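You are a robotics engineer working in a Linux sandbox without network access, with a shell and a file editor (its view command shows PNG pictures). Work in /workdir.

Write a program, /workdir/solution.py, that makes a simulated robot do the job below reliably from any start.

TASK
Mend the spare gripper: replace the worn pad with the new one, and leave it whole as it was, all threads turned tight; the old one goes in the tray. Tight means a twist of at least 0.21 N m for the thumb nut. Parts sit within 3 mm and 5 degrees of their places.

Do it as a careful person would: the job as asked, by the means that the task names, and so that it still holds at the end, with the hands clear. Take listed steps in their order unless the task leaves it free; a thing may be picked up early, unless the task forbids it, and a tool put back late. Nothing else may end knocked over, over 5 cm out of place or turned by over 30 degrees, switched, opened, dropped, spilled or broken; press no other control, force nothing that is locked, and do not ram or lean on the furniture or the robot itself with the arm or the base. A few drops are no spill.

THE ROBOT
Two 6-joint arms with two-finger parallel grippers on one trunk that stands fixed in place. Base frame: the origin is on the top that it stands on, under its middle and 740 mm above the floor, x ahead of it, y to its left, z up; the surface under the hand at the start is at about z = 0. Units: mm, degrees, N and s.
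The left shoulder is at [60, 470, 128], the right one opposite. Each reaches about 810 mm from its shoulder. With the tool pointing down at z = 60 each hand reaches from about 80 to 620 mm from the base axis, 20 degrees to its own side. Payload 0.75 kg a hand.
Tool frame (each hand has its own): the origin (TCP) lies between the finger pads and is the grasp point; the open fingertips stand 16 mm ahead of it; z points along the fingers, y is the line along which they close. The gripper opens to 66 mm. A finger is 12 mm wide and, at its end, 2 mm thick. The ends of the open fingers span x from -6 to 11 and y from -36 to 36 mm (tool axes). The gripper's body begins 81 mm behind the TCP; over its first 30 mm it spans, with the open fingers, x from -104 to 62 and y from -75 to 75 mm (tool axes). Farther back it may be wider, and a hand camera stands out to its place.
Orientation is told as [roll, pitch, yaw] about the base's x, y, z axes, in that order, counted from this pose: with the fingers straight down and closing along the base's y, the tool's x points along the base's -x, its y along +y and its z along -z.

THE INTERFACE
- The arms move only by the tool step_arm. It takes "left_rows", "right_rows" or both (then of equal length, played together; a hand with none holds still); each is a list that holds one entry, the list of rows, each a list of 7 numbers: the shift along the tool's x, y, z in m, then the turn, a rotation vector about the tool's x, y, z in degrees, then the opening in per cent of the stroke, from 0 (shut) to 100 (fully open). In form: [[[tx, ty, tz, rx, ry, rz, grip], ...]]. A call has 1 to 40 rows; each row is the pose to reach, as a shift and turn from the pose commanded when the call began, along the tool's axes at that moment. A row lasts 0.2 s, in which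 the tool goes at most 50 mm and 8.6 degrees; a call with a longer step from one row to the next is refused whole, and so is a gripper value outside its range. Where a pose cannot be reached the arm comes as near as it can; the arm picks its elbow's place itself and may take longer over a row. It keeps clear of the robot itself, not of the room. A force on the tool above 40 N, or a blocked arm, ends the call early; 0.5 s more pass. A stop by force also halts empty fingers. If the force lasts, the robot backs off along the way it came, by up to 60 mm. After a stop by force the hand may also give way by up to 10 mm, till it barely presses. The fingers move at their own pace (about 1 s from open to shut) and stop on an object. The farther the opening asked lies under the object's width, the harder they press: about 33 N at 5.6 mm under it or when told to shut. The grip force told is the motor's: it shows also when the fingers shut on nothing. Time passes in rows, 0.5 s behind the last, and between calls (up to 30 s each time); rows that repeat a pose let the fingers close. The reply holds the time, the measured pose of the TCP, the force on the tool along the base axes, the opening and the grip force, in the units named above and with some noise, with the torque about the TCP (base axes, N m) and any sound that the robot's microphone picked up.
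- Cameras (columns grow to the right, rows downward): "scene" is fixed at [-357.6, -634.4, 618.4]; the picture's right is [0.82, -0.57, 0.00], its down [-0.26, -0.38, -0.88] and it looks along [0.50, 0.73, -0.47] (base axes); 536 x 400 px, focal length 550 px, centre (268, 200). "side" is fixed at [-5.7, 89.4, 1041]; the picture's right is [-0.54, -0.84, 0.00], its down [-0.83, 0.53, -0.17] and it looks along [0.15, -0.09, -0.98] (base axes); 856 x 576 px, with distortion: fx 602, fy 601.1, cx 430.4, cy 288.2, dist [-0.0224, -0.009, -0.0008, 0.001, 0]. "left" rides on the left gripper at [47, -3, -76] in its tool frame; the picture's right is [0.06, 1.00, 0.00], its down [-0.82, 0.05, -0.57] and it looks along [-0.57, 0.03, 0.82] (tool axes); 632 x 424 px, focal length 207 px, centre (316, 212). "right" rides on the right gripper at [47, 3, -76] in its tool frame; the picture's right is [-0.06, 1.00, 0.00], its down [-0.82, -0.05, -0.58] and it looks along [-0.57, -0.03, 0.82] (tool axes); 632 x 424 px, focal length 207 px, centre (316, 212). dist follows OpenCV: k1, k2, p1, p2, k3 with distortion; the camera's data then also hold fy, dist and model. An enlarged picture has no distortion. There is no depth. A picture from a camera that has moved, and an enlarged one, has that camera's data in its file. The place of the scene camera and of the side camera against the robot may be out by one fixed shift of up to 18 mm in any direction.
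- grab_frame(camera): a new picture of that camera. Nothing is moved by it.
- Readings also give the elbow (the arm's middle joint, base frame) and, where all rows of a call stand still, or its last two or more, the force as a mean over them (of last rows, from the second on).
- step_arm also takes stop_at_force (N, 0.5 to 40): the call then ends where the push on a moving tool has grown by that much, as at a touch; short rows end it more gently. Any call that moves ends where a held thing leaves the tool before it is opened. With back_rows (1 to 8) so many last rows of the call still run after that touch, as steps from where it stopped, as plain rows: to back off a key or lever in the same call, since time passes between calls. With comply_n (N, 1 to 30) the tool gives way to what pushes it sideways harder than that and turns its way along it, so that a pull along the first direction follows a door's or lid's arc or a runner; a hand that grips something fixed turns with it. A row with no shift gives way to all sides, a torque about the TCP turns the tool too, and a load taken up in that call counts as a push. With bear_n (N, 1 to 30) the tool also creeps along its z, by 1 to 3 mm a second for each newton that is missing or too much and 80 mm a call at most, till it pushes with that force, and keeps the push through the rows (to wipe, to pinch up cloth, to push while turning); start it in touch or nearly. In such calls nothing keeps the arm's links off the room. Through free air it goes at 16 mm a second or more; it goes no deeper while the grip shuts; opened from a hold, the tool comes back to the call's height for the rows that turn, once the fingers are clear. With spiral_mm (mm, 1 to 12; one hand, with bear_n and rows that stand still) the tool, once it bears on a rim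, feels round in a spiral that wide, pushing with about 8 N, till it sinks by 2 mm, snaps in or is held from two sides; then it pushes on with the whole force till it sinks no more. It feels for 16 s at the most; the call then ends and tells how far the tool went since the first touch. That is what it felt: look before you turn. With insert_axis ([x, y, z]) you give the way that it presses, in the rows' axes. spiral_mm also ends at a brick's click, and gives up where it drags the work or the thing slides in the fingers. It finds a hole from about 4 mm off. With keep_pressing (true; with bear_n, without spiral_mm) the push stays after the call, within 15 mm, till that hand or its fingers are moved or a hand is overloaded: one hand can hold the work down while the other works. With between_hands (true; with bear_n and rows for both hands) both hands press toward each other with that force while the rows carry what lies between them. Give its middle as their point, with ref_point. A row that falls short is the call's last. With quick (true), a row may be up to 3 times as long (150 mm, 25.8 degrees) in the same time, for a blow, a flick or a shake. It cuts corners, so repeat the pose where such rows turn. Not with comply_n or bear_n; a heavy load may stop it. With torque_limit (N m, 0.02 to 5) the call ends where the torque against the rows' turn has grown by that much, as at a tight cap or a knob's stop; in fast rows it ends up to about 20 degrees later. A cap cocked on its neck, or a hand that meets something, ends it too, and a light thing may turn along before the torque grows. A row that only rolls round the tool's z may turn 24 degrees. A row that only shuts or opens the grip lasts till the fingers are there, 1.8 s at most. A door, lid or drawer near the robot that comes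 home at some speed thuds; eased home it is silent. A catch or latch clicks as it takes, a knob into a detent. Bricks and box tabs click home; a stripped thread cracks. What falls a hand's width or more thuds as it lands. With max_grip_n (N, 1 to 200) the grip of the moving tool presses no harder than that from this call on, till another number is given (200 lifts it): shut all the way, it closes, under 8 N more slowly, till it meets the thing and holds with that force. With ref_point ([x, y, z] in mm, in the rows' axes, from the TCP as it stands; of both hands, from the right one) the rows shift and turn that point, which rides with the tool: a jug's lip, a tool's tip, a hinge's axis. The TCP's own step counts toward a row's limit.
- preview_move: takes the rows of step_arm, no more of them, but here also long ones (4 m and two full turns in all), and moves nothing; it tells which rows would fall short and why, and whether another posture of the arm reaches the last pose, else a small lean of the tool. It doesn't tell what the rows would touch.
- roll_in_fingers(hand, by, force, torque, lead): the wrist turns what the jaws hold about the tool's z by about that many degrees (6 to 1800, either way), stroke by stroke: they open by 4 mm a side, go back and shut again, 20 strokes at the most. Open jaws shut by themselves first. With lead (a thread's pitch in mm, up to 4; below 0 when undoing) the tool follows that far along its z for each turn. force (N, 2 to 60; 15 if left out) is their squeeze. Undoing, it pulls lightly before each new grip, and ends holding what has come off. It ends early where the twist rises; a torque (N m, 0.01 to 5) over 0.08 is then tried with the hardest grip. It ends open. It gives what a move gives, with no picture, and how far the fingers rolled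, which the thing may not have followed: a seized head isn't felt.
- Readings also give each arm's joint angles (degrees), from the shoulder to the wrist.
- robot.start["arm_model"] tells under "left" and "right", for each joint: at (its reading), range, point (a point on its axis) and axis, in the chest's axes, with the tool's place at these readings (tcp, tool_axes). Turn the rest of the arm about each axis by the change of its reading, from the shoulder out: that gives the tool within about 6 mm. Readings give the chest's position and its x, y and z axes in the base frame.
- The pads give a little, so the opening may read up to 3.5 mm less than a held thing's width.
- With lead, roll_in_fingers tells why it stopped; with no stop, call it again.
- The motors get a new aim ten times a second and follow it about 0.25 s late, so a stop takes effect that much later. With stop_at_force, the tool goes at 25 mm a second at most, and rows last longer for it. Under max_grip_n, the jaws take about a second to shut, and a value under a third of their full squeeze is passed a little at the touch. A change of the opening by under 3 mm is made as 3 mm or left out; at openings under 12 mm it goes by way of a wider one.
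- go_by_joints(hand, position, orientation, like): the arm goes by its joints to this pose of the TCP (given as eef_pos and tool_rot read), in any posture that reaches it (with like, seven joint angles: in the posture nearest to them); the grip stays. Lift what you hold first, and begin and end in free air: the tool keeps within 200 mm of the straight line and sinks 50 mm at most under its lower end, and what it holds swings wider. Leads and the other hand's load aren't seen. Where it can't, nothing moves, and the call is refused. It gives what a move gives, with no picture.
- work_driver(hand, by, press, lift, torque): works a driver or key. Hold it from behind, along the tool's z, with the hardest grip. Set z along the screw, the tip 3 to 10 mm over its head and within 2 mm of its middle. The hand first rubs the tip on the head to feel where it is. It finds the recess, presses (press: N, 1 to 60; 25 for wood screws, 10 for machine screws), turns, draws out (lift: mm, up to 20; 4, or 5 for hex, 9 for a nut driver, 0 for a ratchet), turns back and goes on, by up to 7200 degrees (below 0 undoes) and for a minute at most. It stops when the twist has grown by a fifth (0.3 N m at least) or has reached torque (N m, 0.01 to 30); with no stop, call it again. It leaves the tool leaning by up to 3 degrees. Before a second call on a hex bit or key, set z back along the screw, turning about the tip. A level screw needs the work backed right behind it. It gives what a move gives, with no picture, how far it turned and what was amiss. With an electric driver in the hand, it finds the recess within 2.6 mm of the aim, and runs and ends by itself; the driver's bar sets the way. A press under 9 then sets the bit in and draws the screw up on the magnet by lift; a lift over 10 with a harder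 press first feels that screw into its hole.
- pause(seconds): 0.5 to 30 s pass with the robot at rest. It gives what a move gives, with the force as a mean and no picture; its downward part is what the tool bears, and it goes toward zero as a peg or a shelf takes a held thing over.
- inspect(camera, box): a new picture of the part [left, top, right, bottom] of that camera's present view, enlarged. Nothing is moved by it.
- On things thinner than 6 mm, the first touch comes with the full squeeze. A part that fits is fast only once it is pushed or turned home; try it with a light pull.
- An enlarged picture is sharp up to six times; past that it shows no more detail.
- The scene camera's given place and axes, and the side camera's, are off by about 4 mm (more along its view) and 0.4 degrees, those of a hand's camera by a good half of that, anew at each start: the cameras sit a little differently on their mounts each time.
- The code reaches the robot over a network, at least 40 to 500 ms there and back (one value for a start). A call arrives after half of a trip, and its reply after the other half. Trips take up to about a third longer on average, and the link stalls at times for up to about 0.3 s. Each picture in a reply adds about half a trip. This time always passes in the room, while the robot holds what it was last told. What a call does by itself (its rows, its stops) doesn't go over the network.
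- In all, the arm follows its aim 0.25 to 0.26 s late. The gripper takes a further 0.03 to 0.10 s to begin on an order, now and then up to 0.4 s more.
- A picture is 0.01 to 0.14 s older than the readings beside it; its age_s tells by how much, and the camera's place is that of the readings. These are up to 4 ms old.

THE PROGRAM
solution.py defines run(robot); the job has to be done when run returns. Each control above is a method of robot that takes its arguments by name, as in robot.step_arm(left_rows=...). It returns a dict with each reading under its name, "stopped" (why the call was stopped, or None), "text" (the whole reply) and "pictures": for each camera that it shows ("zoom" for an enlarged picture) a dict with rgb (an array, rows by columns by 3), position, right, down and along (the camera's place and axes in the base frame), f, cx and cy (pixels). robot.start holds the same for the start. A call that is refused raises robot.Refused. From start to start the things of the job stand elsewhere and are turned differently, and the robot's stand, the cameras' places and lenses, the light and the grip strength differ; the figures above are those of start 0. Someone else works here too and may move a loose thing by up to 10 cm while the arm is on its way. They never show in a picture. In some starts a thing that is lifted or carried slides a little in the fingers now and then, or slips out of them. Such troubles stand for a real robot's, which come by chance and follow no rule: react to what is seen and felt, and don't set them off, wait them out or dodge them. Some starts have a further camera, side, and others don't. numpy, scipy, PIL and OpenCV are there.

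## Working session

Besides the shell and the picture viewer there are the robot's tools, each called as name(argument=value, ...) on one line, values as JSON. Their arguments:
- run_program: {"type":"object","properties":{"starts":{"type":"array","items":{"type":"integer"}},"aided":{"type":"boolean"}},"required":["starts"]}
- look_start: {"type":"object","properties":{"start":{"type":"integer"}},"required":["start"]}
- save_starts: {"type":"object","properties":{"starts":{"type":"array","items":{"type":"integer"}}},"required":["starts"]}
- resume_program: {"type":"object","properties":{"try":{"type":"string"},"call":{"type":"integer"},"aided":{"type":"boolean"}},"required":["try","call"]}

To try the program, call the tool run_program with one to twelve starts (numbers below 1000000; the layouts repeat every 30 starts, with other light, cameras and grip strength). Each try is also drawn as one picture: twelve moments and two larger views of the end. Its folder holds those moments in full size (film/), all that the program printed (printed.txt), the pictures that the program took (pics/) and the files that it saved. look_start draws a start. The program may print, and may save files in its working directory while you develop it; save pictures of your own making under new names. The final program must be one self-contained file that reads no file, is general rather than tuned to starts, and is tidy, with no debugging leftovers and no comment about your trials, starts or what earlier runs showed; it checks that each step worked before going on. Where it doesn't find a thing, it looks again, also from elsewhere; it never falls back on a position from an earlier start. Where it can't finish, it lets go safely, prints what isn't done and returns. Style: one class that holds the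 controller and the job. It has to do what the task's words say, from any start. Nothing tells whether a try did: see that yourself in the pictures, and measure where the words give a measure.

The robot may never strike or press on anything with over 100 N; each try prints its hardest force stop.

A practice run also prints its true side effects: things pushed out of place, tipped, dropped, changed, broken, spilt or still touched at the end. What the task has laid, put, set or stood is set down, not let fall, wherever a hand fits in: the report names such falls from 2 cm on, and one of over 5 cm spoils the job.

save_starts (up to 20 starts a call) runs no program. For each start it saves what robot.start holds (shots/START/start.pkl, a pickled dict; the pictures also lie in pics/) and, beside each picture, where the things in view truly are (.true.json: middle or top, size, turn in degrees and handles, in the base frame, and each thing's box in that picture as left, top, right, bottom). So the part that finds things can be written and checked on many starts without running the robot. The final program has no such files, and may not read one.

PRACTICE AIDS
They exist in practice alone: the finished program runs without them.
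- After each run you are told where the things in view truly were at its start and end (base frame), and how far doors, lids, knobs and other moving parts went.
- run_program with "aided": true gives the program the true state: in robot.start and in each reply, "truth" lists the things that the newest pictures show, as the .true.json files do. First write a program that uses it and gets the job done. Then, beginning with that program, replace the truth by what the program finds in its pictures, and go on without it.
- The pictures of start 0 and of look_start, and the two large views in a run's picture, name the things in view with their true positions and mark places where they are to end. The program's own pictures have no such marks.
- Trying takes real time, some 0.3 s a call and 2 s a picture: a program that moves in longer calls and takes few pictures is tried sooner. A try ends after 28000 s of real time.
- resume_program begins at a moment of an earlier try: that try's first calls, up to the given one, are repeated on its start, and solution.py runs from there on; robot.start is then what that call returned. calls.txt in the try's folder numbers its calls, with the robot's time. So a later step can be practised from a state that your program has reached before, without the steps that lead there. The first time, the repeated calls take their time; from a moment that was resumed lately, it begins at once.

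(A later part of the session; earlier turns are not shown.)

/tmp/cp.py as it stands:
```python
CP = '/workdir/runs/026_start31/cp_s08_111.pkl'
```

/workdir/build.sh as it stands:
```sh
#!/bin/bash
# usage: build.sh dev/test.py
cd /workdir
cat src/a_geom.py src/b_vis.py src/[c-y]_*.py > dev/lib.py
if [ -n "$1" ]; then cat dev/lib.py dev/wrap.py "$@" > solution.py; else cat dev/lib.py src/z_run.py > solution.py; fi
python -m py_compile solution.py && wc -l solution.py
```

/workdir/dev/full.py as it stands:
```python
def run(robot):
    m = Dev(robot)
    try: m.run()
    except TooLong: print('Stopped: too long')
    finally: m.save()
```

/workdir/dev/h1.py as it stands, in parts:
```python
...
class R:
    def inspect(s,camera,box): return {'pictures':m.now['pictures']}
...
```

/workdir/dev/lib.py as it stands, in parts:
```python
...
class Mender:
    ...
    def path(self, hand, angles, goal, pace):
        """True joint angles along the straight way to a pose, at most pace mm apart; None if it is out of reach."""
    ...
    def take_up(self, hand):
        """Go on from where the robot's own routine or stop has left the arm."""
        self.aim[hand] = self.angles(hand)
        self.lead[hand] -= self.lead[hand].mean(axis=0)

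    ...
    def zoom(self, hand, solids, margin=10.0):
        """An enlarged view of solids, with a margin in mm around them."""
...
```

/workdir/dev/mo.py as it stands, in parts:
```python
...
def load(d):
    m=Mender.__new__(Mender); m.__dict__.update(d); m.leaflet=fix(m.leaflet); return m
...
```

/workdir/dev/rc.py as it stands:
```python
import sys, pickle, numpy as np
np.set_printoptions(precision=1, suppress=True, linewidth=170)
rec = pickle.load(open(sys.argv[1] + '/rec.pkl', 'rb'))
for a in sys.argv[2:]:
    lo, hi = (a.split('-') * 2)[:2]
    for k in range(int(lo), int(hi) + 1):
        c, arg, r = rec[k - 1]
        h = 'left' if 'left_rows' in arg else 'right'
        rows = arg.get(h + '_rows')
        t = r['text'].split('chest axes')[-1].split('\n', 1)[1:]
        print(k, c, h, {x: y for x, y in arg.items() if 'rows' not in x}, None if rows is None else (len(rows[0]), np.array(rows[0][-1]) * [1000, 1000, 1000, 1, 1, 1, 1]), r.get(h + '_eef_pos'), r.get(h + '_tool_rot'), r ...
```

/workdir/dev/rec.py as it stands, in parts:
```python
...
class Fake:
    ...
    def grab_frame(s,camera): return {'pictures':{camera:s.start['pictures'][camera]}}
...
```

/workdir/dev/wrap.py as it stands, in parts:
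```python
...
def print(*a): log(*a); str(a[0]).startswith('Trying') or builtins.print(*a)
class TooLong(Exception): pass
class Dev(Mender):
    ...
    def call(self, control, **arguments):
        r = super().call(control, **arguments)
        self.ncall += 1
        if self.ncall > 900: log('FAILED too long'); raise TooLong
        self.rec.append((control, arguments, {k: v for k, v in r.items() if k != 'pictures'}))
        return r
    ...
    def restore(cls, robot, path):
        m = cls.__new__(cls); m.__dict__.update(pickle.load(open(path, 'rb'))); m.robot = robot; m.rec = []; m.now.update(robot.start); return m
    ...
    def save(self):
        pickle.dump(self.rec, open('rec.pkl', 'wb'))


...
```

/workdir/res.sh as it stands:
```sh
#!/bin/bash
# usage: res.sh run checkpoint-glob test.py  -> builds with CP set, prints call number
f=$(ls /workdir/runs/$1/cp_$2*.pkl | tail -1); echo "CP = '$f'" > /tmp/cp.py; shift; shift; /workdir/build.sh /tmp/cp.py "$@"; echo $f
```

View /workdir/runs/029_start43/film.png

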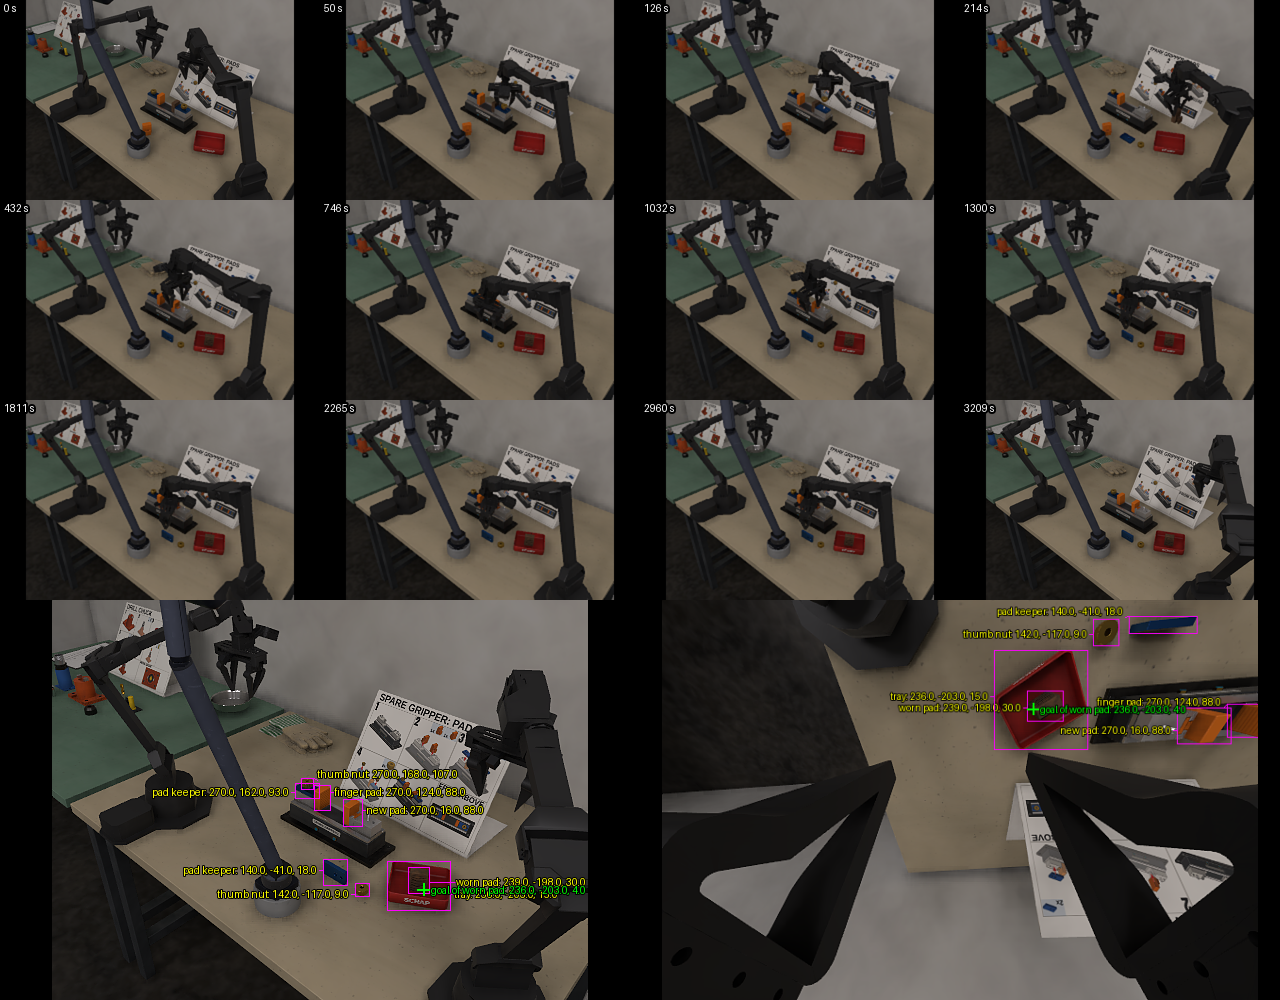

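```bash
cd /workdir; cp solution.py dev/final_v1.py; awk '{printf "%s:%s ", $1, substr($4,1,4)}' runs/029_start43/calls.txt | fold -w 220 | head -30; ls runs/029_start43/pics | wc -l;  ls runs/029_start43/pics | grep png | head -120 | tr '\n' ' '
```

```text
1:step 2:step 3:step 4:insp 5:grab 6:step 7:grab 8:step 9:grab 10:step 11:insp 12:grab 13:step 14:step 15:insp 16:grab 17:step 18:grab 19:step 20:step 21:grab 22:insp 23:step 24:grab 25:insp 26:step 27:step 28:step 29:st
ep 30:step 31:step 32:step 33:step 34:step 35:step 36:step 37:step 38:step 39:step 40:step 41:step 42:step 43:step 44:step 45:step 46:step 47:step 48:step 49:step 50:step 51:step 52:step 53:step 54:step 55:step 56:step 5
7:step 58:step 59:step 60:step 61:step 62:step 63:step 64:step 65:step 66:step 67:step 68:step 69:step 70:step 71:step 72:step 73:step 74:step 75:step 76:step 77:step 78:grab 79:insp 80:step 81:step 82:step 83:step 84:st
ep 85:step 86:step 87:step 88:step 89:step 90:grab 91:insp 92:step 93:step 94:step 95:step 96:step 97:insp 98:step 99:grab 100:insp 101:step 102:step 103:step 104:step 105:step 106:step 107:step 108:step 109:grab 110:ins
p 111:step 112:step 113:step 114:step 115:insp 116:step 117:grab 118:insp 119:step 120:insp 121:step 122:step 123:step 124:step 125:step 126:step 127:step 128:step 129:grab 130:insp 131:grab 132:step 133:grab 134:insp 13
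5:step 136:step 137:step 138:step 139:insp 140:step 141:grab 142:insp 143:insp 144:step 145:step 146:step 147:step 148:step 149:step 150:step 151:step 152:step 153:step 154:step 155:step 156:step 157:step 158:step 159:st
ep 160:step 161:step 162:step 163:step 164:step 165:grab 166:insp 167:step 168:grab 169:insp 170:step 171:step 172:step 173:step 174:step 175:step 176:step 177:step 178:step 179:step 180:step 181:step 182:step 183:step 1
84:step 185:grab 186:step 187:step 188:grab 189:step 190:grab 191:insp 192:step 193:step 194:grab 195:insp 196:step 197:grab 198:insp 199:step 200:grab 201:step 202:grab 203:step 204:grab 205:insp 206:step 207:step 208:g
rab 209:insp 210:step 211:grab 212:insp 213:step 214:grab 215:step 216:grab 217:step 218:grab 219:insp 220:step 221:grab 222:insp 223:step 224:grab 225:insp 226:step 227:grab 228:step 229:grab 230:step 231:grab 232:insp 
233:step 234:grab 235:insp 236:step 237:grab 238:insp 239:step 240:grab 241:step 242:grab 243:step 244:grab 245:insp 246:step 247:step 248:grab 249:insp 250:step 251:grab 252:insp 253:step 254:grab 255:step 256:grab 257:
step 258:grab 259:insp 260:step 261:grab 262:insp 263:step 264:grab 265:insp 266:step 267:grab 268:step 269:grab 270:step 271:grab 272:insp 273:step 274:grab 275:insp 276:step 277:grab 278:insp 279:step 280:grab 281:step
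 282:grab 283:step 284:grab 285:insp 286:step 287:step 288:grab 289:insp 290:step 291:grab 292:insp 293:step 294:grab 295:step 296:grab 297:step 298:grab 299:insp 300:step 301:step 302:grab 303:insp 304:step 305:grab 306
:insp 307:step 308:grab 309:step 310:grab 311:step 312:grab 313:insp 314:step 315:step 316:grab 317:insp 318:step 319:grab 320:insp 321:step 322:grab 323:step 324:grab 325:step 326:grab 327:insp 328:step 329:step 330:gra
b 331:insp 332:step 333:grab 334:insp 335:step 336:grab 337:step 338:grab 339:step 340:grab 341:insp 342:step 343:grab 344:insp 345:step 346:grab 347:insp 348:step 349:grab 350:step 351:grab 352:step 353:grab 354:insp 35
5:step 356:grab 357:insp 358:step 359:grab 360:insp 361:step 362:grab 363:step 364:grab 365:step 366:grab 367:insp 368:step 369:grab 370:insp 371:step 372:grab 373:insp 374:step 375:grab 376:step 377:grab 378:step 379:gr
ab 380:insp 381:step 382:step 383:grab 384:insp 385:step 386:grab 387:insp 388:step 389:grab 390:step 391:grab 392:step 393:grab 394:insp 395:step 396:grab 397:insp 398:step 399:grab 400:insp 401:step 402:grab 403:step 4
04:grab 405:step 406:grab 407:insp 408:step 409:step 410:grab 411:insp 412:step 413:grab 414:insp 415:step 416:grab 417:step 418:grab 419:step 420:grab 421:insp 422:step 423:grab 424:insp 425:step 426:grab 427:insp 428:s
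tep 429:grab 430:step 431:step 432:grab 433:step 434:grab 435:insp 436:step 437:step 438:grab 439:insp 440:step 441:grab 442:insp 443:step 444:grab 445:step 446:grab 447:step 448:grab 449:insp 450:step 451:step 452:grab 
453:insp 454:step 455:grab 456:insp 457:step 458:grab 459:step 460:grab 461:step 462:grab 463:insp 464:step 465:step 466:grab 467:insp 468:step 469:grab 470:insp 471:step 472:grab 473:step 474:grab 475:step 476:grab 477:
insp 478:step 479:step 480:grab 481:insp 482:step 483:grab 484:insp 485:step 486:grab 487:step 488:grab 489:step 490:grab 491:insp 492:step 493:step 494:grab 495:insp 496:step 497:grab 498:insp 499:step 500:grab 501:step
 502:grab 503:step 504:grab 505:insp 506:step 507:grab 508:insp 509:step 510:grab 511:insp 512:step 513:grab 514:insp 515:step 516:grab 517:step 518:grab 519:insp 520:step 521:step 522:grab 523:insp 524:step 525:grab 526
:insp 527:step 528:grab 529:step 530:grab 531:step 532:grab 533:insp 534:step 535:step 536:grab 537:insp 538:step 539:grab 540:insp 541:step 542:grab 543:step 544:grab 545:step 546:grab 547:insp 548:step 549:grab 550:ins
p 551:step 552:grab 553:insp 554:step 555:grab 556:step 557:step 558:grab 559:step 560:grab 561:insp 562:step 563:step 564:grab 565:insp 566:step 567:grab 568:insp 569:step 570:grab 571:step 572:grab 573:step 574:grab 57
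5:insp 576:step 577:grab 578:insp 579:step 580:grab 581:insp 582:step 583:grab 584:step 585:grab 586:step 587:grab 588:insp 589:step 590:grab 591:insp 592:step 593:grab 594:insp 595:step 596:grab 597:step 598:step 599:gr
ab 600:step 601:grab 602:insp 603:step 604:step 605:grab 606:insp 607:step 608:grab 609:insp 610:step 611:grab 612:step 613:grab 614:step 615:grab 616:insp 617:step 618:step 619:grab 620:insp 621:step 622:grab 623:insp 6
24:step 625:grab 626:step 627:grab 628:step 629:grab 630:insp 631:step 632:step 633:grab 634:insp 635:step 636:grab 637:insp 638:step 639:grab 640:step 641:grab 642:step 643:grab 644:insp 645:step 646:grab 647:insp 648:s
tep 649:grab 650:insp 651:step 652:grab 653:insp 654:step 655:step 656:grab 657:step 658:grab 659:insp 660:step 661:step 662:grab 663:insp 664:step 665:grab 666:insp 667:step 668:grab 669:step 670:grab 671:step 672:grab 
673:insp 674:step 675:step 676:grab 677:insp 678:step 679:grab 680:insp 681:step 682:grab 683:step 684:grab 685:step 686:grab 687:insp 688:step 689:grab 690:insp 691:step 692:grab 693:insp 694:step 695:grab 696:step 697:
grab 698:step 699:grab 700:insp 701:step 702:step 703:grab 704:insp 705:step 706:grab 707:insp 708:step 709:grab 710:step 711:grab 712:step 713:grab 714:insp 715:step 716:step 717:grab 718:insp 719:step 720:grab 721:insp
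 722:step 723:grab 724:step 725:grab 726:step 727:grab 728:insp 729:step 730:grab 731:insp 732:step 733:grab 734:insp 735:step 736:grab 737:insp 738:step 739:grab 740:step 741:grab 742:insp 743:step 744:step 745:grab 746
1226
000_left.png 000_right.png 000_scene.png 000_side.png 005_zoom.png 006_right.png 008_right.png 011_right.png 013_zoom.png 014_left.png 018_zoom.png 019_left.png 021_left.png 025_right.png 026_zoom.png 029_right.png 030_zoom.png 1000_right.png 1002_right.png 1004_right.png 1005_zoom.png 1007_right.png 1008_zoom.png 100_right.png 1010_right.png 1011_zoom.png 1013_right.png 1015_right.png 1017_right.png 1018_zoom.png 101_zoom.png 1021_right.png 1022_zoom.png 1024_right.png 1025_zoom.png 1027_right.png 1029_right.png 1031_right.png 1032_zoom.png 1034_right.png 1035_zoom.png 1037_right.png 1038_zoom.png 1040_right.png 1043_right.png 1045_right.png 1046_zoom.png 1049_right.png 1050_zoom.png 1052_right.png 1053_zoom.png 1055_right.png 1057_right.png 1059_right.png 1060_zoom.png 1063_right.png 1064_zoom.png 1066_right.png 1067_zoom.png 1069_right.png 1071_right.png 1073_right.png 1074_zoom.png 1077_right.png 1078_zoom.png 1080_right.png 1081_zoom.png 1083_right.png 1085_right.png 1087_right.png 1088_zoom.png 1092_right.png 1093_zoom.png 1095_right.png 1096_zoom.png 1098_right.png 1100_right.png 1102_right.png 1103_zoom.png 1106_right.png 1107_zoom.png 1109_right.png 1110_zoom.png 1112_right.png 1114_right.png 1116_right.png 1117_zoom.png 1120_right.png 1121_zoom.png 1123_right.png 1124_zoom.png 1126_right.png 1128_right.png 1130_right.png 1131_zoom.png 1133_right.png 1134_zoom.png 1136_right.png 1137_zoom.png 1140_right.png 1141_zoom.png 1143_right.png 1145_right.png 1146_zoom.png 1148_right.png 1149_zoom.png 114_right.png 1151_right.png 1152_zoom.png 1154_right.png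 1155_zoom.png 1157_right.png 1159_right.png 115_zoom.png 1160_zoom.png 1163_right.png 1164_zoom.png 1166_right.png 1167_zoom.png 1169_right.png 
```

```bash
cd /workdir && sed -n 165,200p runs/029_start43/calls.txt | tr '\n' ';'; ls runs/029_start43/pics | grep png | awk -F_ '$1>165 && $1<215' | tr '\n' ' '; python - <<'E'
import cv2,glob,numpy as np,os
fs=[f for f in sorted(glob.glob('/workdir/runs/029_start43/pics/???_*.png')) if 168<int(os.path.basename(f)[:3])<206]
ims=[cv2.putText(cv2.resize(cv2.imread(f),(421,283)),os.path.basename(f),(4,16),0,.5,(0,255,255)) for f in fs][:15]
while len(ims)%3: ims.append(0*ims[0])
cv2.imwrite('/tmp/a.png',np.vstack([np.hstack(ims[i:i+3]) for i in range(0,len(ims),3)]))
E
```

```text
165 303.0 s grab_frame;166 303.6 s inspect;167 308.3 s step_arm;168 308.4 s grab_frame;169 308.6 s inspect;170 310.3 s step_arm;171 313.6 s step_arm;172 314.6 s step_arm;173 315.6 s step_arm;174 316.6 s step_arm;175 317.6 s step_arm;176 318.5 s step_arm;177 319.9 s step_arm;178 320.9 s step_arm;179 321.9 s step_arm;180 323.5 s step_arm;181 324.6 s step_arm;182 328.0 s step_arm;183 335.0 s step_arm;184 337.6 s step_arm;185 337.6 s grab_frame;186 344.3 s step_arm;187 346.9 s step_arm;188 346.9 s grab_frame;189 351.9 s step_arm;190 352.0 s grab_frame;191 352.1 s inspect;192 358.5 s step_arm;193 361.1 s step_arm;194 361.2 s grab_frame;195 361.4 s inspect;196 366.2 s step_arm;197 366.3 s grab_frame;198 366.4 s inspect;199 385.4 s step_arm;200 385.5 s grab_frame;170_zoom.png 172_right.png 173_zoom.png 174_zoom.png 198_right.png 199_zoom.png 201_right.png 202_zoom.png 
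```

View /tmp/a.png

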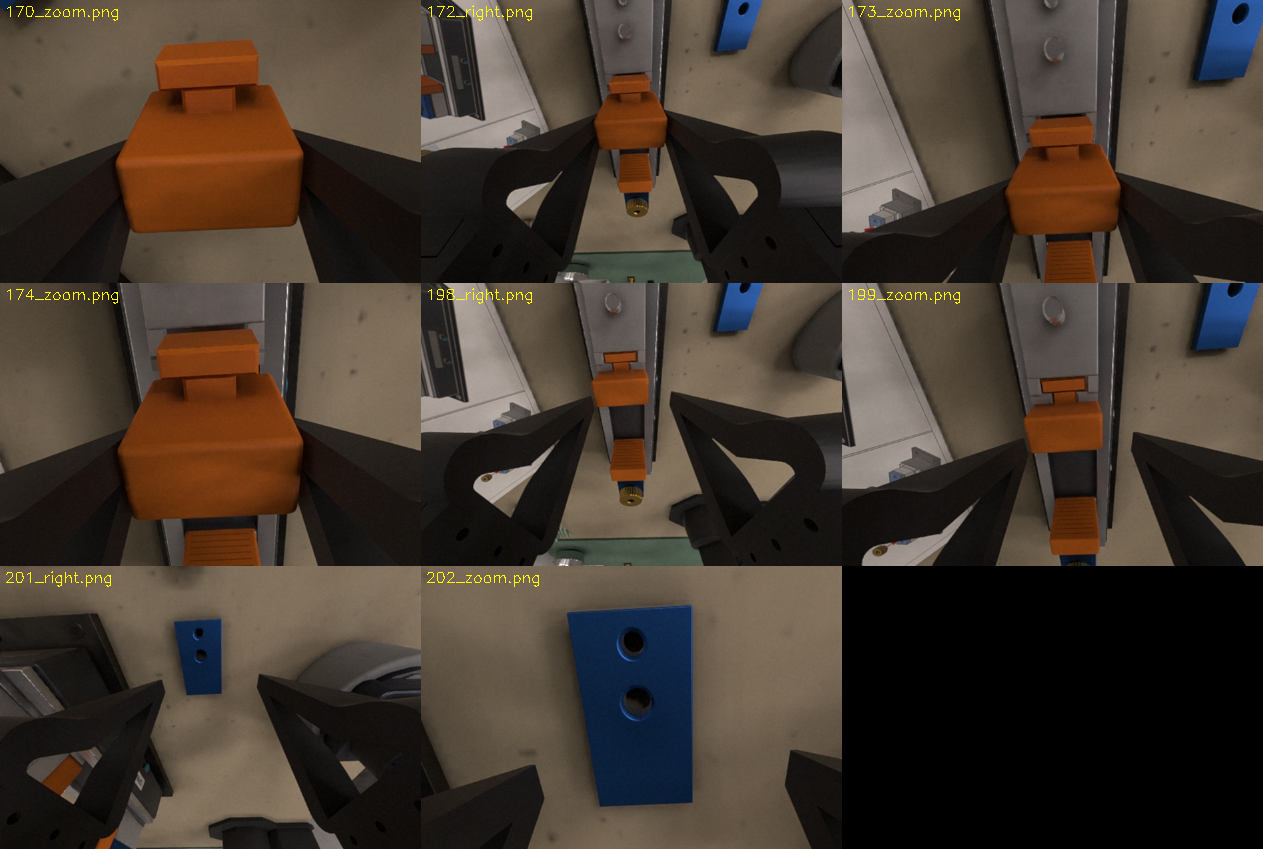

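```bash
cd /workdir && sed -i 's/if self.ncall > 900/if self.ncall > MAXCALLS/; s/^class TooLong(Exception): pass/class TooLong(Exception): pass\nMAXCALLS = 900/' dev/wrap.py && echo "MAXCALLS = 215" > /tmp/mc.py && ./build.sh dev/full.py /tmp/mc.py
```

```text
1929 solution.py
```

run_program(starts=[43], aided=true)

```text
start 43: the program ran to its end; ended at 350 s after 216 calls; force stops 0; side effects: grip keeper right is still touched; picture: runs/030_start43/film.png
truly, at the start (base frame, mm): finger pad middle [270.0, 124.0, 88.0], turned 90.0 degrees; pad keeper middle [270.0, 162.0, 93.0], turned 90.0 degrees; new pad middle [108.0, 55.0, 26.0], turned -121.0 degrees; pad keeper middle [270.0, -22.0, 93.0], turned -90.0 degrees; thumb nut middle [270.0, 168.0, 107.0], turned -90.0 degrees; thumb nut middle [270.0, -28.0, 107.0], turned -90.0 degrees; worn pad middle [270.0, 16.0, 88.0], turned -90.0 degrees; scrap tray top [236.0, -203.0, 4.0], turned -60.0 degrees; leaflet middle [511.0, -21.0, 133.0], turned -93.0 degrees; tray middle [236.0, -203.0, 15.0], turned -60.0 degrees
truly, at the end (base frame, mm): finger pad middle [270.0, 124.0, 88.0], turned 90.0 degrees; pad keeper middle [270.0, 162.0, 93.0], turned 90.0 degrees; new pad middle [270.0, 16.0, 88.0], turned -90.0 degrees; pad keeper middle [270.0, -22.0, 93.0], turned -90.0 degrees; thumb nut middle [270.0, 168.0, 107.0], turned -90.0 degrees; thumb nut middle [142.0, -117.0, 9.0], turned -167.0 degrees; worn pad middle [241.0, -198.0, 30.0], turned 30.0 degrees; scrap tray top [236.0, -202.0, 4.0], turned -60.0 degrees; tray middle [236.0, -202.0, 15.0], turned -60.0 degrees; leaflet middle [511.0, -21.0, 133.0], turned -93.0 degrees
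Stopped: too long
```

```bash
cd /workdir && tail -48 runs/030_start43/log.txt | cut -c1-200; python dev/rc.py runs/030_start43 167-184 | cut -c1-200
```

```text
STEP [] held {'right': 'new pad'} loose {'nut': [140.0, -120.0, 0.0], 'keeper': [140.0, -46.0, 0.0], 'worn pad': [234.0, -202.0, 1.0], 'tray': [235.0, -202.0, 0.0]} binned True
  fit 57 share 0.83 moved [ 0.24  1.24 -0.09 -0.   -0.03  0.09] at [268.31 -26.28  -0.09] yaw 0.2 tilt 0.0
  fit 58 share 0.82 moved [ 0.    0.06 -0.2   0.06  0.   -0.01] at [268.3  -26.12  -0.33] yaw 0.2 tilt 0.1
  zero right [ 0.75  0.1  -0.25 -1.18 -0.36 -0.43] rig [268.33 -26.79] 0.14
  fit 59 share 0.90 moved [-0.03 -0.06  0.21  0.37 -0.16 -0.04] at [267.76  23.64  96.85] yaw -0.1 tilt 0.2
  fit 60 share 0.91 moved [-0.04 -0.01  4.04  0.11 -0.17 -0.02] at [267.76  23.54  96.68] yaw -0.1 tilt 0.2
  held True new pad [ 0.03 -0.38 31.08] tool z in part [-0.   -0.01 -1.  ] open 39.0
     truth new pad [269.0, 16.0, 123.0] -90.0 0 mine-true [-1.18  1.11 -0.31] yaw -0.1 tilt 0.2
  settle 6 [-0.19  0.24 -1.8   0.09  0.03  0.07]
  sink 13 [ 0.24  0.11 -7.98 -0.7   0.2   0.  ] over floor 1.7 F [0.0, 1.0, 5.5]
  STOP 168 stopped in row 5 (right hand): it sank and bears again, or is held from two sides; the commanded pose is now the measured one [0.1, -0.6, 3.2]
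  sink 10 [ 0.03 -0.02 -0.19 -0.1  -0.1  -0.  ] over floor 10.3 F [-2.6, -5.1, 7.9]
  lower 11 [-0.24  0.4  -0.27  0.69  0.04  0.06] F [-2.6, -5.1, 7.9] None
  fit 61 share 0.89 moved [-0.06 -0.18 -0.02  0.03  0.13  0.11] at [268.12 -26.92  -0.03] yaw 0.2 tilt 0.1
  fit 62 share 0.87 moved [-0.   -0.06 -0.08 -0.02  0.05  0.  ] at [268.04 -27.01  -0.1 ] yaw 0.2 tilt 0.2
  zero right [ 0.75  0.05 -0.17 -1.2  -0.4  -0.42] rig [268.33 -26.98] 0.15
  fit 63 share 0.96 moved [ 0.17  0.27 -0.05  0.16 -0.09 -0.35] at [268.22  23.14  61.89] yaw -0.1 tilt 0.2
  at_seat new pad True
=== checkpoint s10 183 t 305.9 real 502
STEP ['new pad'] held {} loose {'nut': [140.0, -120.0, 0.0], 'keeper': [140.0, -46.0, 0.0], 'worn pad': [234.0, -202.0, 1.0], 'tray': [235.0, -202.0, 0.0]} binned True
  next_grip keeper right GRIP 0s yaw 90 tilt 0 None
  fit 64 share 0.98 moved [-0.48  1.39 -0.15 -0.48 -0.04 -0.25] at [139.52 -38.61   4.85] yaw -0.3 tilt 0.5
  holes keeper 0.80 0.05 tilt 0 
  fit refine 0.92
  fit 65 share 0.98 moved [-0.39  0.61 -0.17 -0.05 -0.01 -0.16] at [139.52 -38.63   4.83] yaw -0.2 tilt 0.0
  holes keeper 0.82 0.05 tilt 0 
  fit refine 0.91
  sight right keeper (array([139.51, -44.66,  -0.1 ]), 'yaw -0.2 tilt 0.5')
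     truth keeper [142.0, -40.0, 5.0] -90.0 0 mine-true [-2.48  1.39 -0.15] yaw -0.2 tilt 0.5
  next_grip keeper right GRIP 0s yaw 90 tilt 0 None
  settle 0 [-0.57 -0.25 -0.77 -0.01  0.26 -0.13]
  fit 66 share 0.94 moved [ 0.04 -0.31 -0.5  -0.57  0.04 -0.14] at [140.9  -44.62  40.79] yaw -0.1 tilt 1.0
  holes keeper 0.67 0.06 tilt 1 
  held True keeper [-0.04  6.45  4.47] tool z in part [ 0.    0.01 -1.  ] open 35.3
     truth keeper [142.0, -39.0, 47.0] -90.0 0 mine-true [-1.13  0.46 -1.3 ] yaw -0.1 tilt 1.0
=== checkpoint s11 191 t 323.6 real 529
STEP ['new pad'] held {'right': 'keeper'} loose {'nut': [140.0, -120.0, 0.0], 'worn pad': [234.0, -202.0, 1.0], 'tray': [235.0, -202.0, 0.0]} binned True
  fit 67 share 0.88 moved [ 0.46 -0.06  0.55  0.08 -0.07 -0.07] at [268.86 -26.91   0.5 ] yaw 0.1 tilt 0.1
  fit 68 share 0.87 moved [ 0.14  0.53  0.06 -0.14 -0.04  0.01] at [269.08 -26.6    0.64] yaw 0.1 tilt 0.1
  zero right [ 0.75 -0.08  0.09 -1.18 -0.52 -0.43] rig [268.18 -27.31] 0.15
  fit 69 share 0.93 moved [ 0.04 -0.01  0.09 -0.1   0.01  0.06] at [267.33 -27.53 119.07] yaw 0.5 tilt 0.3
  holes keeper 0.69 0.06 tilt 0 
  held True keeper [-0.08  6.46  4.38] tool z in part [ 0.    0.01 -1.  ] open 35.3
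     truth keeper [269.0, -23.0, 124.0] -90.0 1 mine-true [-1.7   1.48  0.06] yaw 0.5 tilt 0.3
  settle 0 [ 0.14  0.27  0.17  0.25 -0.16 -0.22]
  sink 6 [-0.31 -0.42 -7.98 -0.8   0.4   0.  ] over floor -0.2 F [-1.6, -2.1, 0.1]
FAILED too long
Stopped: too long
167 step_arm right {'stop_at_force': 15} (1, array([-0. , -0. ,  1.3, -0.1,  0.1,  0. ,  0. ])) [270.8, 24.1, 132.3] [1.7, 1.1, 89.2] [0.0, 1.0, 5.5] 39.0 None 
168 step_arm right {'bear_n': 8, 'spiral_mm': 3, 'insert_axis': [-0.018962064714535858, -0.0075566411283509586, 0.9997916469328092]} (5, array([0., 0., 0., 0., 0., 0., 0.])) [270.5, 23.5, 108.9] [1.6,
169 step_arm right {'stop_at_force': 15} (2, array([ 1.1,  0. , -6.3,  0.1, -1. , -0.2,  0. ])) [270.5, 23.5, 109.0] [1.6, 0.9, 89.1] [1.5, 3.8, 0.6] 39.0 None 
170 step_arm right {'stop_at_force': 15} (1, array([-0.9, -0. ,  7.5, -0.2,  1.1,  0.2,  0. ])) [270.5, 23.5, 108.9] [1.6, 0.8, 89.1] [-0.5, 0.8, 1.2] 39.0 None 
171 step_arm right {'stop_at_force': 15} (1, array([ 0. , -0. ,  1.3, -0.1,  0.1,  0. ,  0. ])) [270.4, 23.1, 109.0] [1.6, 1.0, 89.1] [-1.4, -2.7, -0.5] 39.0 None 
172 step_arm right {'stop_at_force': 15} (1, array([ 0. , -0. ,  1.3, -0.1,  0.1,  0. ,  0. ])) [270.4, 23.1, 109.0] [1.6, 1.0, 89.1] [-1.2, -4.2, 0.6] 39.0 None 
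173 step_arm right {'stop_at_force': 15} (1, array([ 0. , -0. ,  1.3, -0.1,  0.1,  0. ,  0. ])) [270.4, 23.2, 108.9] [1.6, 1.0, 89.1] [-1.4, -2.6, 0.8] 39.0 None 
174 step_arm right {'stop_at_force': 15} (1, array([ 0. , -0. ,  1.3, -0.1,  0.1,  0. ,  0. ])) [270.5, 23.5, 108.9] [1.6, 0.9, 89.1] [0.9, 0.3, 6.2] 39.0 None 
175 step_arm right {'stop_at_force': 15} (1, array([ 0. , -0. ,  1.3, -0.1,  0.1,  0. ,  0. ])) [270.5, 23.5, 108.8] [1.6, 0.9, 89.1] [-2.0, -2.8, 3.3] 39.0 None 
176 step_arm right {'stop_at_force': 15} (1, array([ 0. , -0. ,  1.3, -0.1,  0.1,  0. ,  0. ])) [270.5, 23.5, 108.8] [1.6, 0.9, 89.1] [-2.1, -3.2, 3.8] 39.0 None 
177 step_arm right {'stop_at_force': 15} (1, array([ 0. , -0. ,  1.3, -0.1,  0.1,  0. ,  0. ])) [270.6, 23.5, 108.8] [1.6, 0.9, 89.1] [-0.4, -4.0, 5.3] 39.0 None 
178 step_arm right {'stop_at_force': 15} (1, array([ 0. , -0. ,  1.3, -0.1,  0.1,  0. ,  0. ])) [270.5, 23.5, 108.8] [1.5, 1.0, 89.1] [-2.2, -4.4, 6.5] 39.0 None 
179 step_arm right {'stop_at_force': 15} (1, array([ 0. , -0. ,  1.3, -0.1,  0.1,  0. ,  0. ])) [270.5, 23.5, 108.8] [1.5, 1.0, 89.1] [-2.6, -5.1, 7.9] 39.0 None 
180 step_arm right {} (2, array([ 0. ,  0. ,  0. ,  0. ,  0. ,  0. , 81.8])) [270.7, 23.5, 108.9] [1.5, 1.0, 89.1] [0.4, 1.4, -0.2] 54.0 None 
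181 step_arm right {} (12, array([  0.1,   0.8, -48.2,   0.5,  -0.8,  -0.2,  81.8])) [270.7, 23.8, 146.9] [1.6, 1.3, 89.3] [-2.3, -5.1, -1.3] 54.0 None 
182 grab_frame right {'camera': 'right'} None None None None None None 
183 inspect right {'camera': 'right', 'box': [109, 0, 507, 267]} None None None None None None 
184 step_arm right {} (11, array([ 66.6, 127.1,  88.8,   0.3,  -0.2,   0.9, 100. ])) [141.1, -40.4, 66.7] [1.0, 0.3, 88.5] [0.5, 0.5, 0.4] 65.9 None 
```

```bash
cd /workdir && ls -la runs/029_start43 | head -20; ls runs/029_start43/film; ls runs/029_start43/pics | grep png | awk -F_ '$1>200 && $1<245' | tr '\n' ' '; python - <<'E'
import cv2,glob,numpy as np,os,json
fs=[f for f in sorted(glob.glob('/workdir/runs/029_start43/pics/???_*.png')) if 202<int(os.path.basename(f)[:3])<246]
ims=[cv2.putText(cv2.resize(cv2.imread(f),(421,283)),os.path.basename(f),(4,16),0,.5,(0,255,255)) for f in fs][:12]
while len(ims)%3: ims.append(0*ims[0])
cv2.imwrite('/tmp/a.png',np.vstack([np.hstack(ims[i:i+3]) for i in range(0,len(ims),3)]))
print(json.load(open('/workdir/runs/029_start43/pics/201_right.json')))
E
```

```text
total 1324
drwxr-xr-x   4 agent agent    4096 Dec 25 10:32 .
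drwxr-xr-x 101 agent agent    4096 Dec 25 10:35 ..
-rw-r--r--   1 agent agent   25391 Jan  1  1970 calls.txt
drwxr-xr-x   2 agent agent    4096 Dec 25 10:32 film
-rw-r--r--   1 agent agent 1163669 Jan  1  1970 film.png
drwxr-xr-x   2 agent agent   40960 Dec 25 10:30 pics
-rw-r--r--   1 agent agent     199 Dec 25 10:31 printed.txt
-rw-r--r--   1 agent agent   94243 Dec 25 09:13 solution.py
00_0s.png
01_50s.png
02_126s.png
03_214s.png
04_432s.png
05_746s.png
06_1032s.png
07_1300s.png
08_1811s.png
09_2265s.png
10_2960s.png
11_3209s.png
201_right.png 202_zoom.png 220_right.png 224_right.png 226_right.png 227_zoom.png 230_right.png 231_zoom.png 234_right.png 235_zoom.png 237_right.png 240_right.png 242_right.png 243_zoom.png {'position': [132.7, -82.4, 135.6], 'right': [-0.9968, 0.0769, 0.0203], 'down': [0.0748, 0.8186, 0.5695], 'along': [0.0272, 0.5692, -0.8217], 'f': 206.6, 'cx': 316.0, 'cy': 212.0, 'age_s': 0.024}
```

View /tmp/a.png

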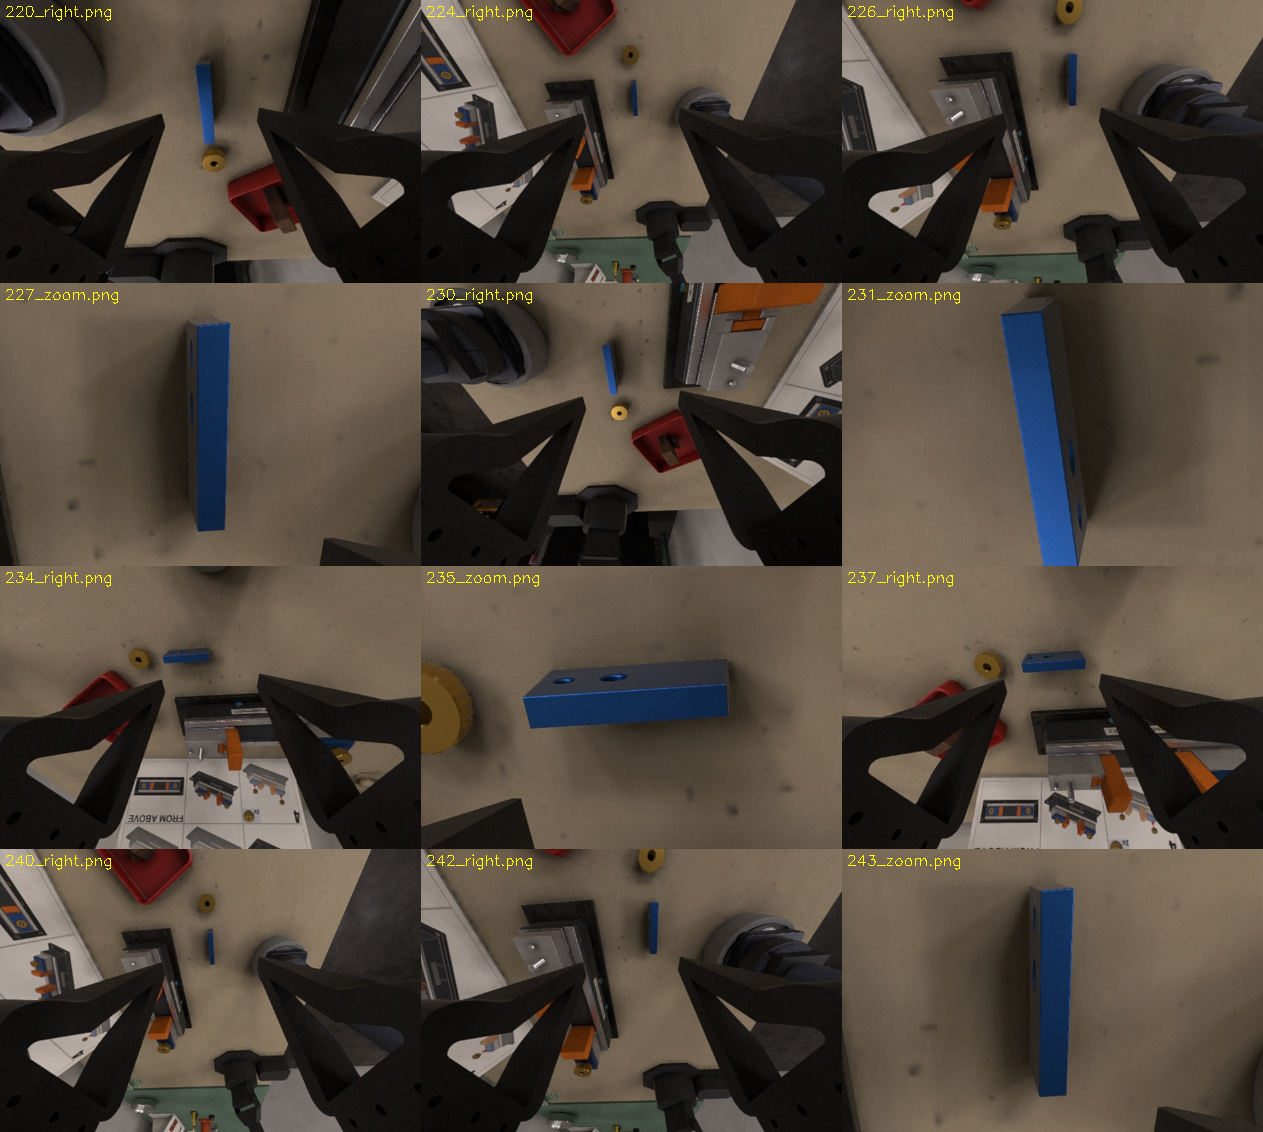

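```bash
cd /workdir && cat > solution.py <<'E'
import cv2, numpy as np
def show(r, tag):
    print(tag, r['time'], r['right_eef_pos'], r['right_tool_rot'], r['right_wrist_force'], r['right_opening'], r['right_joint angles'], [(t['centre'], t['yaw'], t['tilt']) for t in r.get('truth', []) if t['name'] == 'pad keeper' and t['centre'][2] < 60])
def run(robot):
    show(robot.start, 'start')
    show(robot.grab_frame(camera='right'), 'look')
    robot.inspect(camera='right', box=[180, 60, 452, 242])
    robot.inspect(camera='scene', box=[200, 200, 330, 297])
    show(robot.step_arm(right_rows=[[[0, 0, 0, 0, 0, 0, 0]] * 2]), 'shut')
    show(robot.grab_frame(camera='right'), 'look')
E
```

```text
(no output)
```

resume_program(try="029_start43", call=179, aided=true)

```text
start 43: the program crashed; ended at 322 s after 1 calls; force stops 0; side effects: none; picture: runs/031_start43/film.png
truly, at the start (base frame, mm): finger pad middle [270.0, 124.0, 88.0], turned 90.0 degrees; pad keeper middle [270.0, 162.0, 93.0], turned 90.0 degrees; new pad middle [108.0, 55.0, 26.0], turned -121.0 degrees; pad keeper middle [270.0, -22.0, 93.0], turned -90.0 degrees; thumb nut middle [270.0, 168.0, 107.0], turned -90.0 degrees; thumb nut middle [270.0, -28.0, 107.0], turned -90.0 degrees; worn pad middle [270.0, 16.0, 88.0], turned -90.0 degrees; scrap tray top [236.0, -203.0, 4.0], turned -60.0 degrees; leaflet middle [511.0, -21.0, 133.0], turned -93.0 degrees; tray middle [236.0, -203.0, 15.0], turned -60.0 degrees
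truly, at the end (base frame, mm): finger pad middle [270.0, 124.0, 88.0], turned 90.0 degrees; pad keeper middle [270.0, 162.0, 93.0], turned 90.0 degrees; new pad middle [270.0, 16.0, 88.0], turned -89.0 degrees; pad keeper middle [159.0, -41.0, 18.0], turned -90.0 degrees; thumb nut middle [270.0, 168.0, 107.0], turned -90.0 degrees; thumb nut middle [142.0, -117.0, 9.0], turned -165.0 degrees; worn pad middle [239.0, -198.0, 30.0], turned 30.0 degrees; scrap tray top [236.0, -203.0, 4.0], turned -60.0 degrees; tray middle [236.0, -203.0, 15.0], turned -60.0 degrees; leaflet middle [511.0, -21.0, 133.0], turned -93.0 degrees
start 321.9 [140.6, -40.4, 18.7] [0.4, 0.8, 88.5] [-1.5, -2.7, 0.3] 52.1 [79.2, 25.6, 0.0, 95.4, 0.4, 59.9, -9.4] [([159.0, -41.0, 18.0], -90.0, 90)]
Traceback (most recent call last):
  File "solution.py", line 6, in run
    show(robot.grab_frame(camera='right'), 'look')
    ~~~~^^^^^^^^^^^^^^^^^^^^^^^^^^^^^^^^^^^^^^^^^^
  File "solution.py", line 3, in show
    print(tag, r['time'], r['right_eef_pos'], r['right_tool_rot'], r['right_wrist_force'], r['right_opening'], r['right_joint angles'], [(t['centre'], t['yaw'], t['tilt']) for t in r.get('truth', []) if t['name'] == 'pad keeper' and t['centre'][2] < 60])
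               ~^^^^^^^^
KeyError: 'time'
```

```bash
cd /workdir && cat > solution.py <<'E'
def show(r, tag):
    print(tag, r['time'], r['right_eef_pos'], r['right_tool_rot'], r['right_wrist_force'], r['right_opening'], r['right_joint angles'], r['stopped'], [(t['centre'], t['yaw'], t['tilt']) for t in r.get('truth', []) if t['name'] == 'pad keeper' and t['centre'][2] < 60])
def run(robot):
    show(robot.start, 'start')
    robot.inspect(camera='right', box=[180, 60, 452, 242])
E
```

```text
(no output)
```

resume_program(try="029_start43", call=171, aided=true)

```text
start 43: the program ran to its end; ended at 314 s after 1 calls; force stops 0; side effects: none; picture: runs/032_start43/film.png
truly, at the start (base frame, mm): finger pad middle [270.0, 124.0, 88.0], turned 90.0 degrees; pad keeper middle [270.0, 162.0, 93.0], turned 90.0 degrees; new pad middle [108.0, 55.0, 26.0], turned -121.0 degrees; pad keeper middle [270.0, -22.0, 93.0], turned -90.0 degrees; thumb nut middle [270.0, 168.0, 107.0], turned -90.0 degrees; thumb nut middle [270.0, -28.0, 107.0], turned -90.0 degrees; worn pad middle [270.0, 16.0, 88.0], turned -90.0 degrees; scrap tray top [236.0, -203.0, 4.0], turned -60.0 degrees; leaflet middle [511.0, -21.0, 133.0], turned -93.0 degrees; tray middle [236.0, -203.0, 15.0], turned -60.0 degrees
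truly, at the end (base frame, mm): finger pad middle [270.0, 124.0, 88.0], turned 90.0 degrees; pad keeper middle [270.0, 162.0, 93.0], turned 90.0 degrees; new pad middle [270.0, 16.0, 88.0], turned -89.0 degrees; pad keeper middle [159.0, -41.0, 18.0], turned -90.0 degrees; thumb nut middle [270.0, 168.0, 107.0], turned -90.0 degrees; thumb nut middle [142.0, -117.0, 9.0], turned -165.0 degrees; worn pad middle [239.0, -198.0, 30.0], turned 30.0 degrees; scrap tray top [236.0, -203.0, 4.0], turned -60.0 degrees; tray middle [236.0, -203.0, 15.0], turned -60.0 degrees; leaflet middle [511.0, -21.0, 133.0], turned -93.0 degrees
start 313.6 [139.1, -36.5, 15.9] [1.2, 0.1, 88.4] [-1.1, -1.0, 5.7] 51.9 [79.1, 26.1, 0.0, 95.2, 1.4, 59.1, -10.0] None [([158.0, -41.0, 18.0], -90.0, 90)]
```

resume_program(try="029_start43", call=170, aided=true)

```text
start 43: the program ran to its end; ended at 310 s after 1 calls; force stops 0; side effects: none; picture: runs/033_start43/film.png
truly, at the start (base frame, mm): finger pad middle [270.0, 124.0, 88.0], turned 90.0 degrees; pad keeper middle [270.0, 162.0, 93.0], turned 90.0 degrees; new pad middle [108.0, 55.0, 26.0], turned -121.0 degrees; pad keeper middle [270.0, -22.0, 93.0], turned -90.0 degrees; thumb nut middle [270.0, 168.0, 107.0], turned -90.0 degrees; thumb nut middle [270.0, -28.0, 107.0], turned -90.0 degrees; worn pad middle [270.0, 16.0, 88.0], turned -90.0 degrees; scrap tray top [236.0, -203.0, 4.0], turned -60.0 degrees; leaflet middle [511.0, -21.0, 133.0], turned -93.0 degrees; tray middle [236.0, -203.0, 15.0], turned -60.0 degrees
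truly, at the end (base frame, mm): finger pad middle [270.0, 124.0, 88.0], turned 90.0 degrees; pad keeper middle [270.0, 162.0, 93.0], turned 90.0 degrees; new pad middle [270.0, 16.0, 88.0], turned -89.0 degrees; pad keeper middle [141.0, -40.0, 5.0], turned -90.0 degrees; thumb nut middle [270.0, 168.0, 107.0], turned -90.0 degrees; thumb nut middle [142.0, -117.0, 9.0], turned -165.0 degrees; worn pad middle [239.0, -198.0, 30.0], turned 30.0 degrees; scrap tray top [236.0, -203.0, 4.0], turned -60.0 degrees; tray middle [236.0, -203.0, 15.0], turned -60.0 degrees; leaflet middle [511.0, -21.0, 133.0], turned -93.0 degrees
start 310.3 [132.5, -36.7, 52.5] [1.3, -0.2, 88.9] [-1.1, 1.5, 0.2] 52.1 [79.9, 22.4, 0.0, 93.4, 1.4, 64.2, -9.7] None [([141.0, -40.0, 5.0], -90.0, 0)]
```

```bash
cd /workdir && ls runs/032_start43/pics runs/033_start43/pics | grep png; python - <<'E'
import cv2,glob,numpy as np,os,json
fs=sorted(glob.glob('/workdir/runs/033_start43/pics/*zoom.png'))[-1:]+sorted(glob.glob('/workdir/runs/032_start43/pics/*zoom.png'))[-1:]
ims=[cv2.resize(cv2.imread(f),(632,424)) for f in fs]
cv2.imwrite('/tmp/a.png',np.hstack(ims))
E
python dev/rc.py runs/030_start43 186-191 | cut -c1-200
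```

```text
207_zoom.png
206_zoom.png
186 inspect right {'camera': 'right', 'box': [200, 66, 424, 216]} None None None None None None 
187 step_arm right {} (2, array([-6.4,  2.5, -0.9,  0.1, -0.1,  0.2, 78.8])) [140.4, -39.2, 63.0] [0.8, 1.0, 88.1] [0.0, -2.6, 0.4] 52.1 None 
188 step_arm right {'stop_at_force': 15} (15, array([ 4.1, -4.5, 48.5, -0.2,  0.6,  0.3, 78.8])) [141.7, -37.8, 19.8] [0.8, 0.8, 88.2] [-0.2, 0.7, 0.4] 52.1 None 
189 step_arm right {} (2, array([0., 0., 0., 0., 0., 0., 0.])) [142.0, -37.9, 19.5] [0.8, 0.8, 88.2] [-0.3, 0.1, 3.6] 35.3 None 
190 step_arm right {'stop_at_force': 25} (12, array([ -5.3,   1. , -55.7,   0.7,  -2.1,  -0.5,   0. ])) [142.2, -37.5, 60.8] [0.7, 0.6, 88.4] [-0.7, 0.0, -1.8] 35.3 None 
191 inspect right {'camera': 'right', 'box': [162, 66, 459, 266]} None None None None None None 
```

View /tmp/a.png

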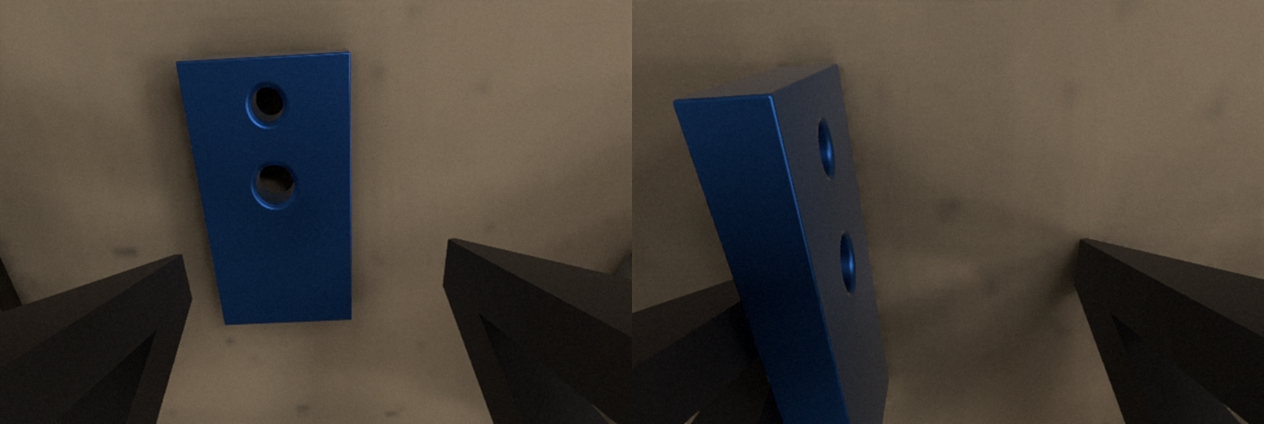

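```bash
cd /workdir && cat > dev/t_edge.py <<'E'
MAXCALLS = 45
def run(robot):
    m = Dev.restore(robot, CP)
    m.take_up('right'); m.ncall = 0; m.opening['right'] = 66
    try: m.run()
    except TooLong: pass
    finally: m.save()
E
./res.sh 030_start43 s10 dev/t_edge.py
```

```text
1931 solution.py
/workdir/runs/030_start43/cp_s10_183.pkl
```

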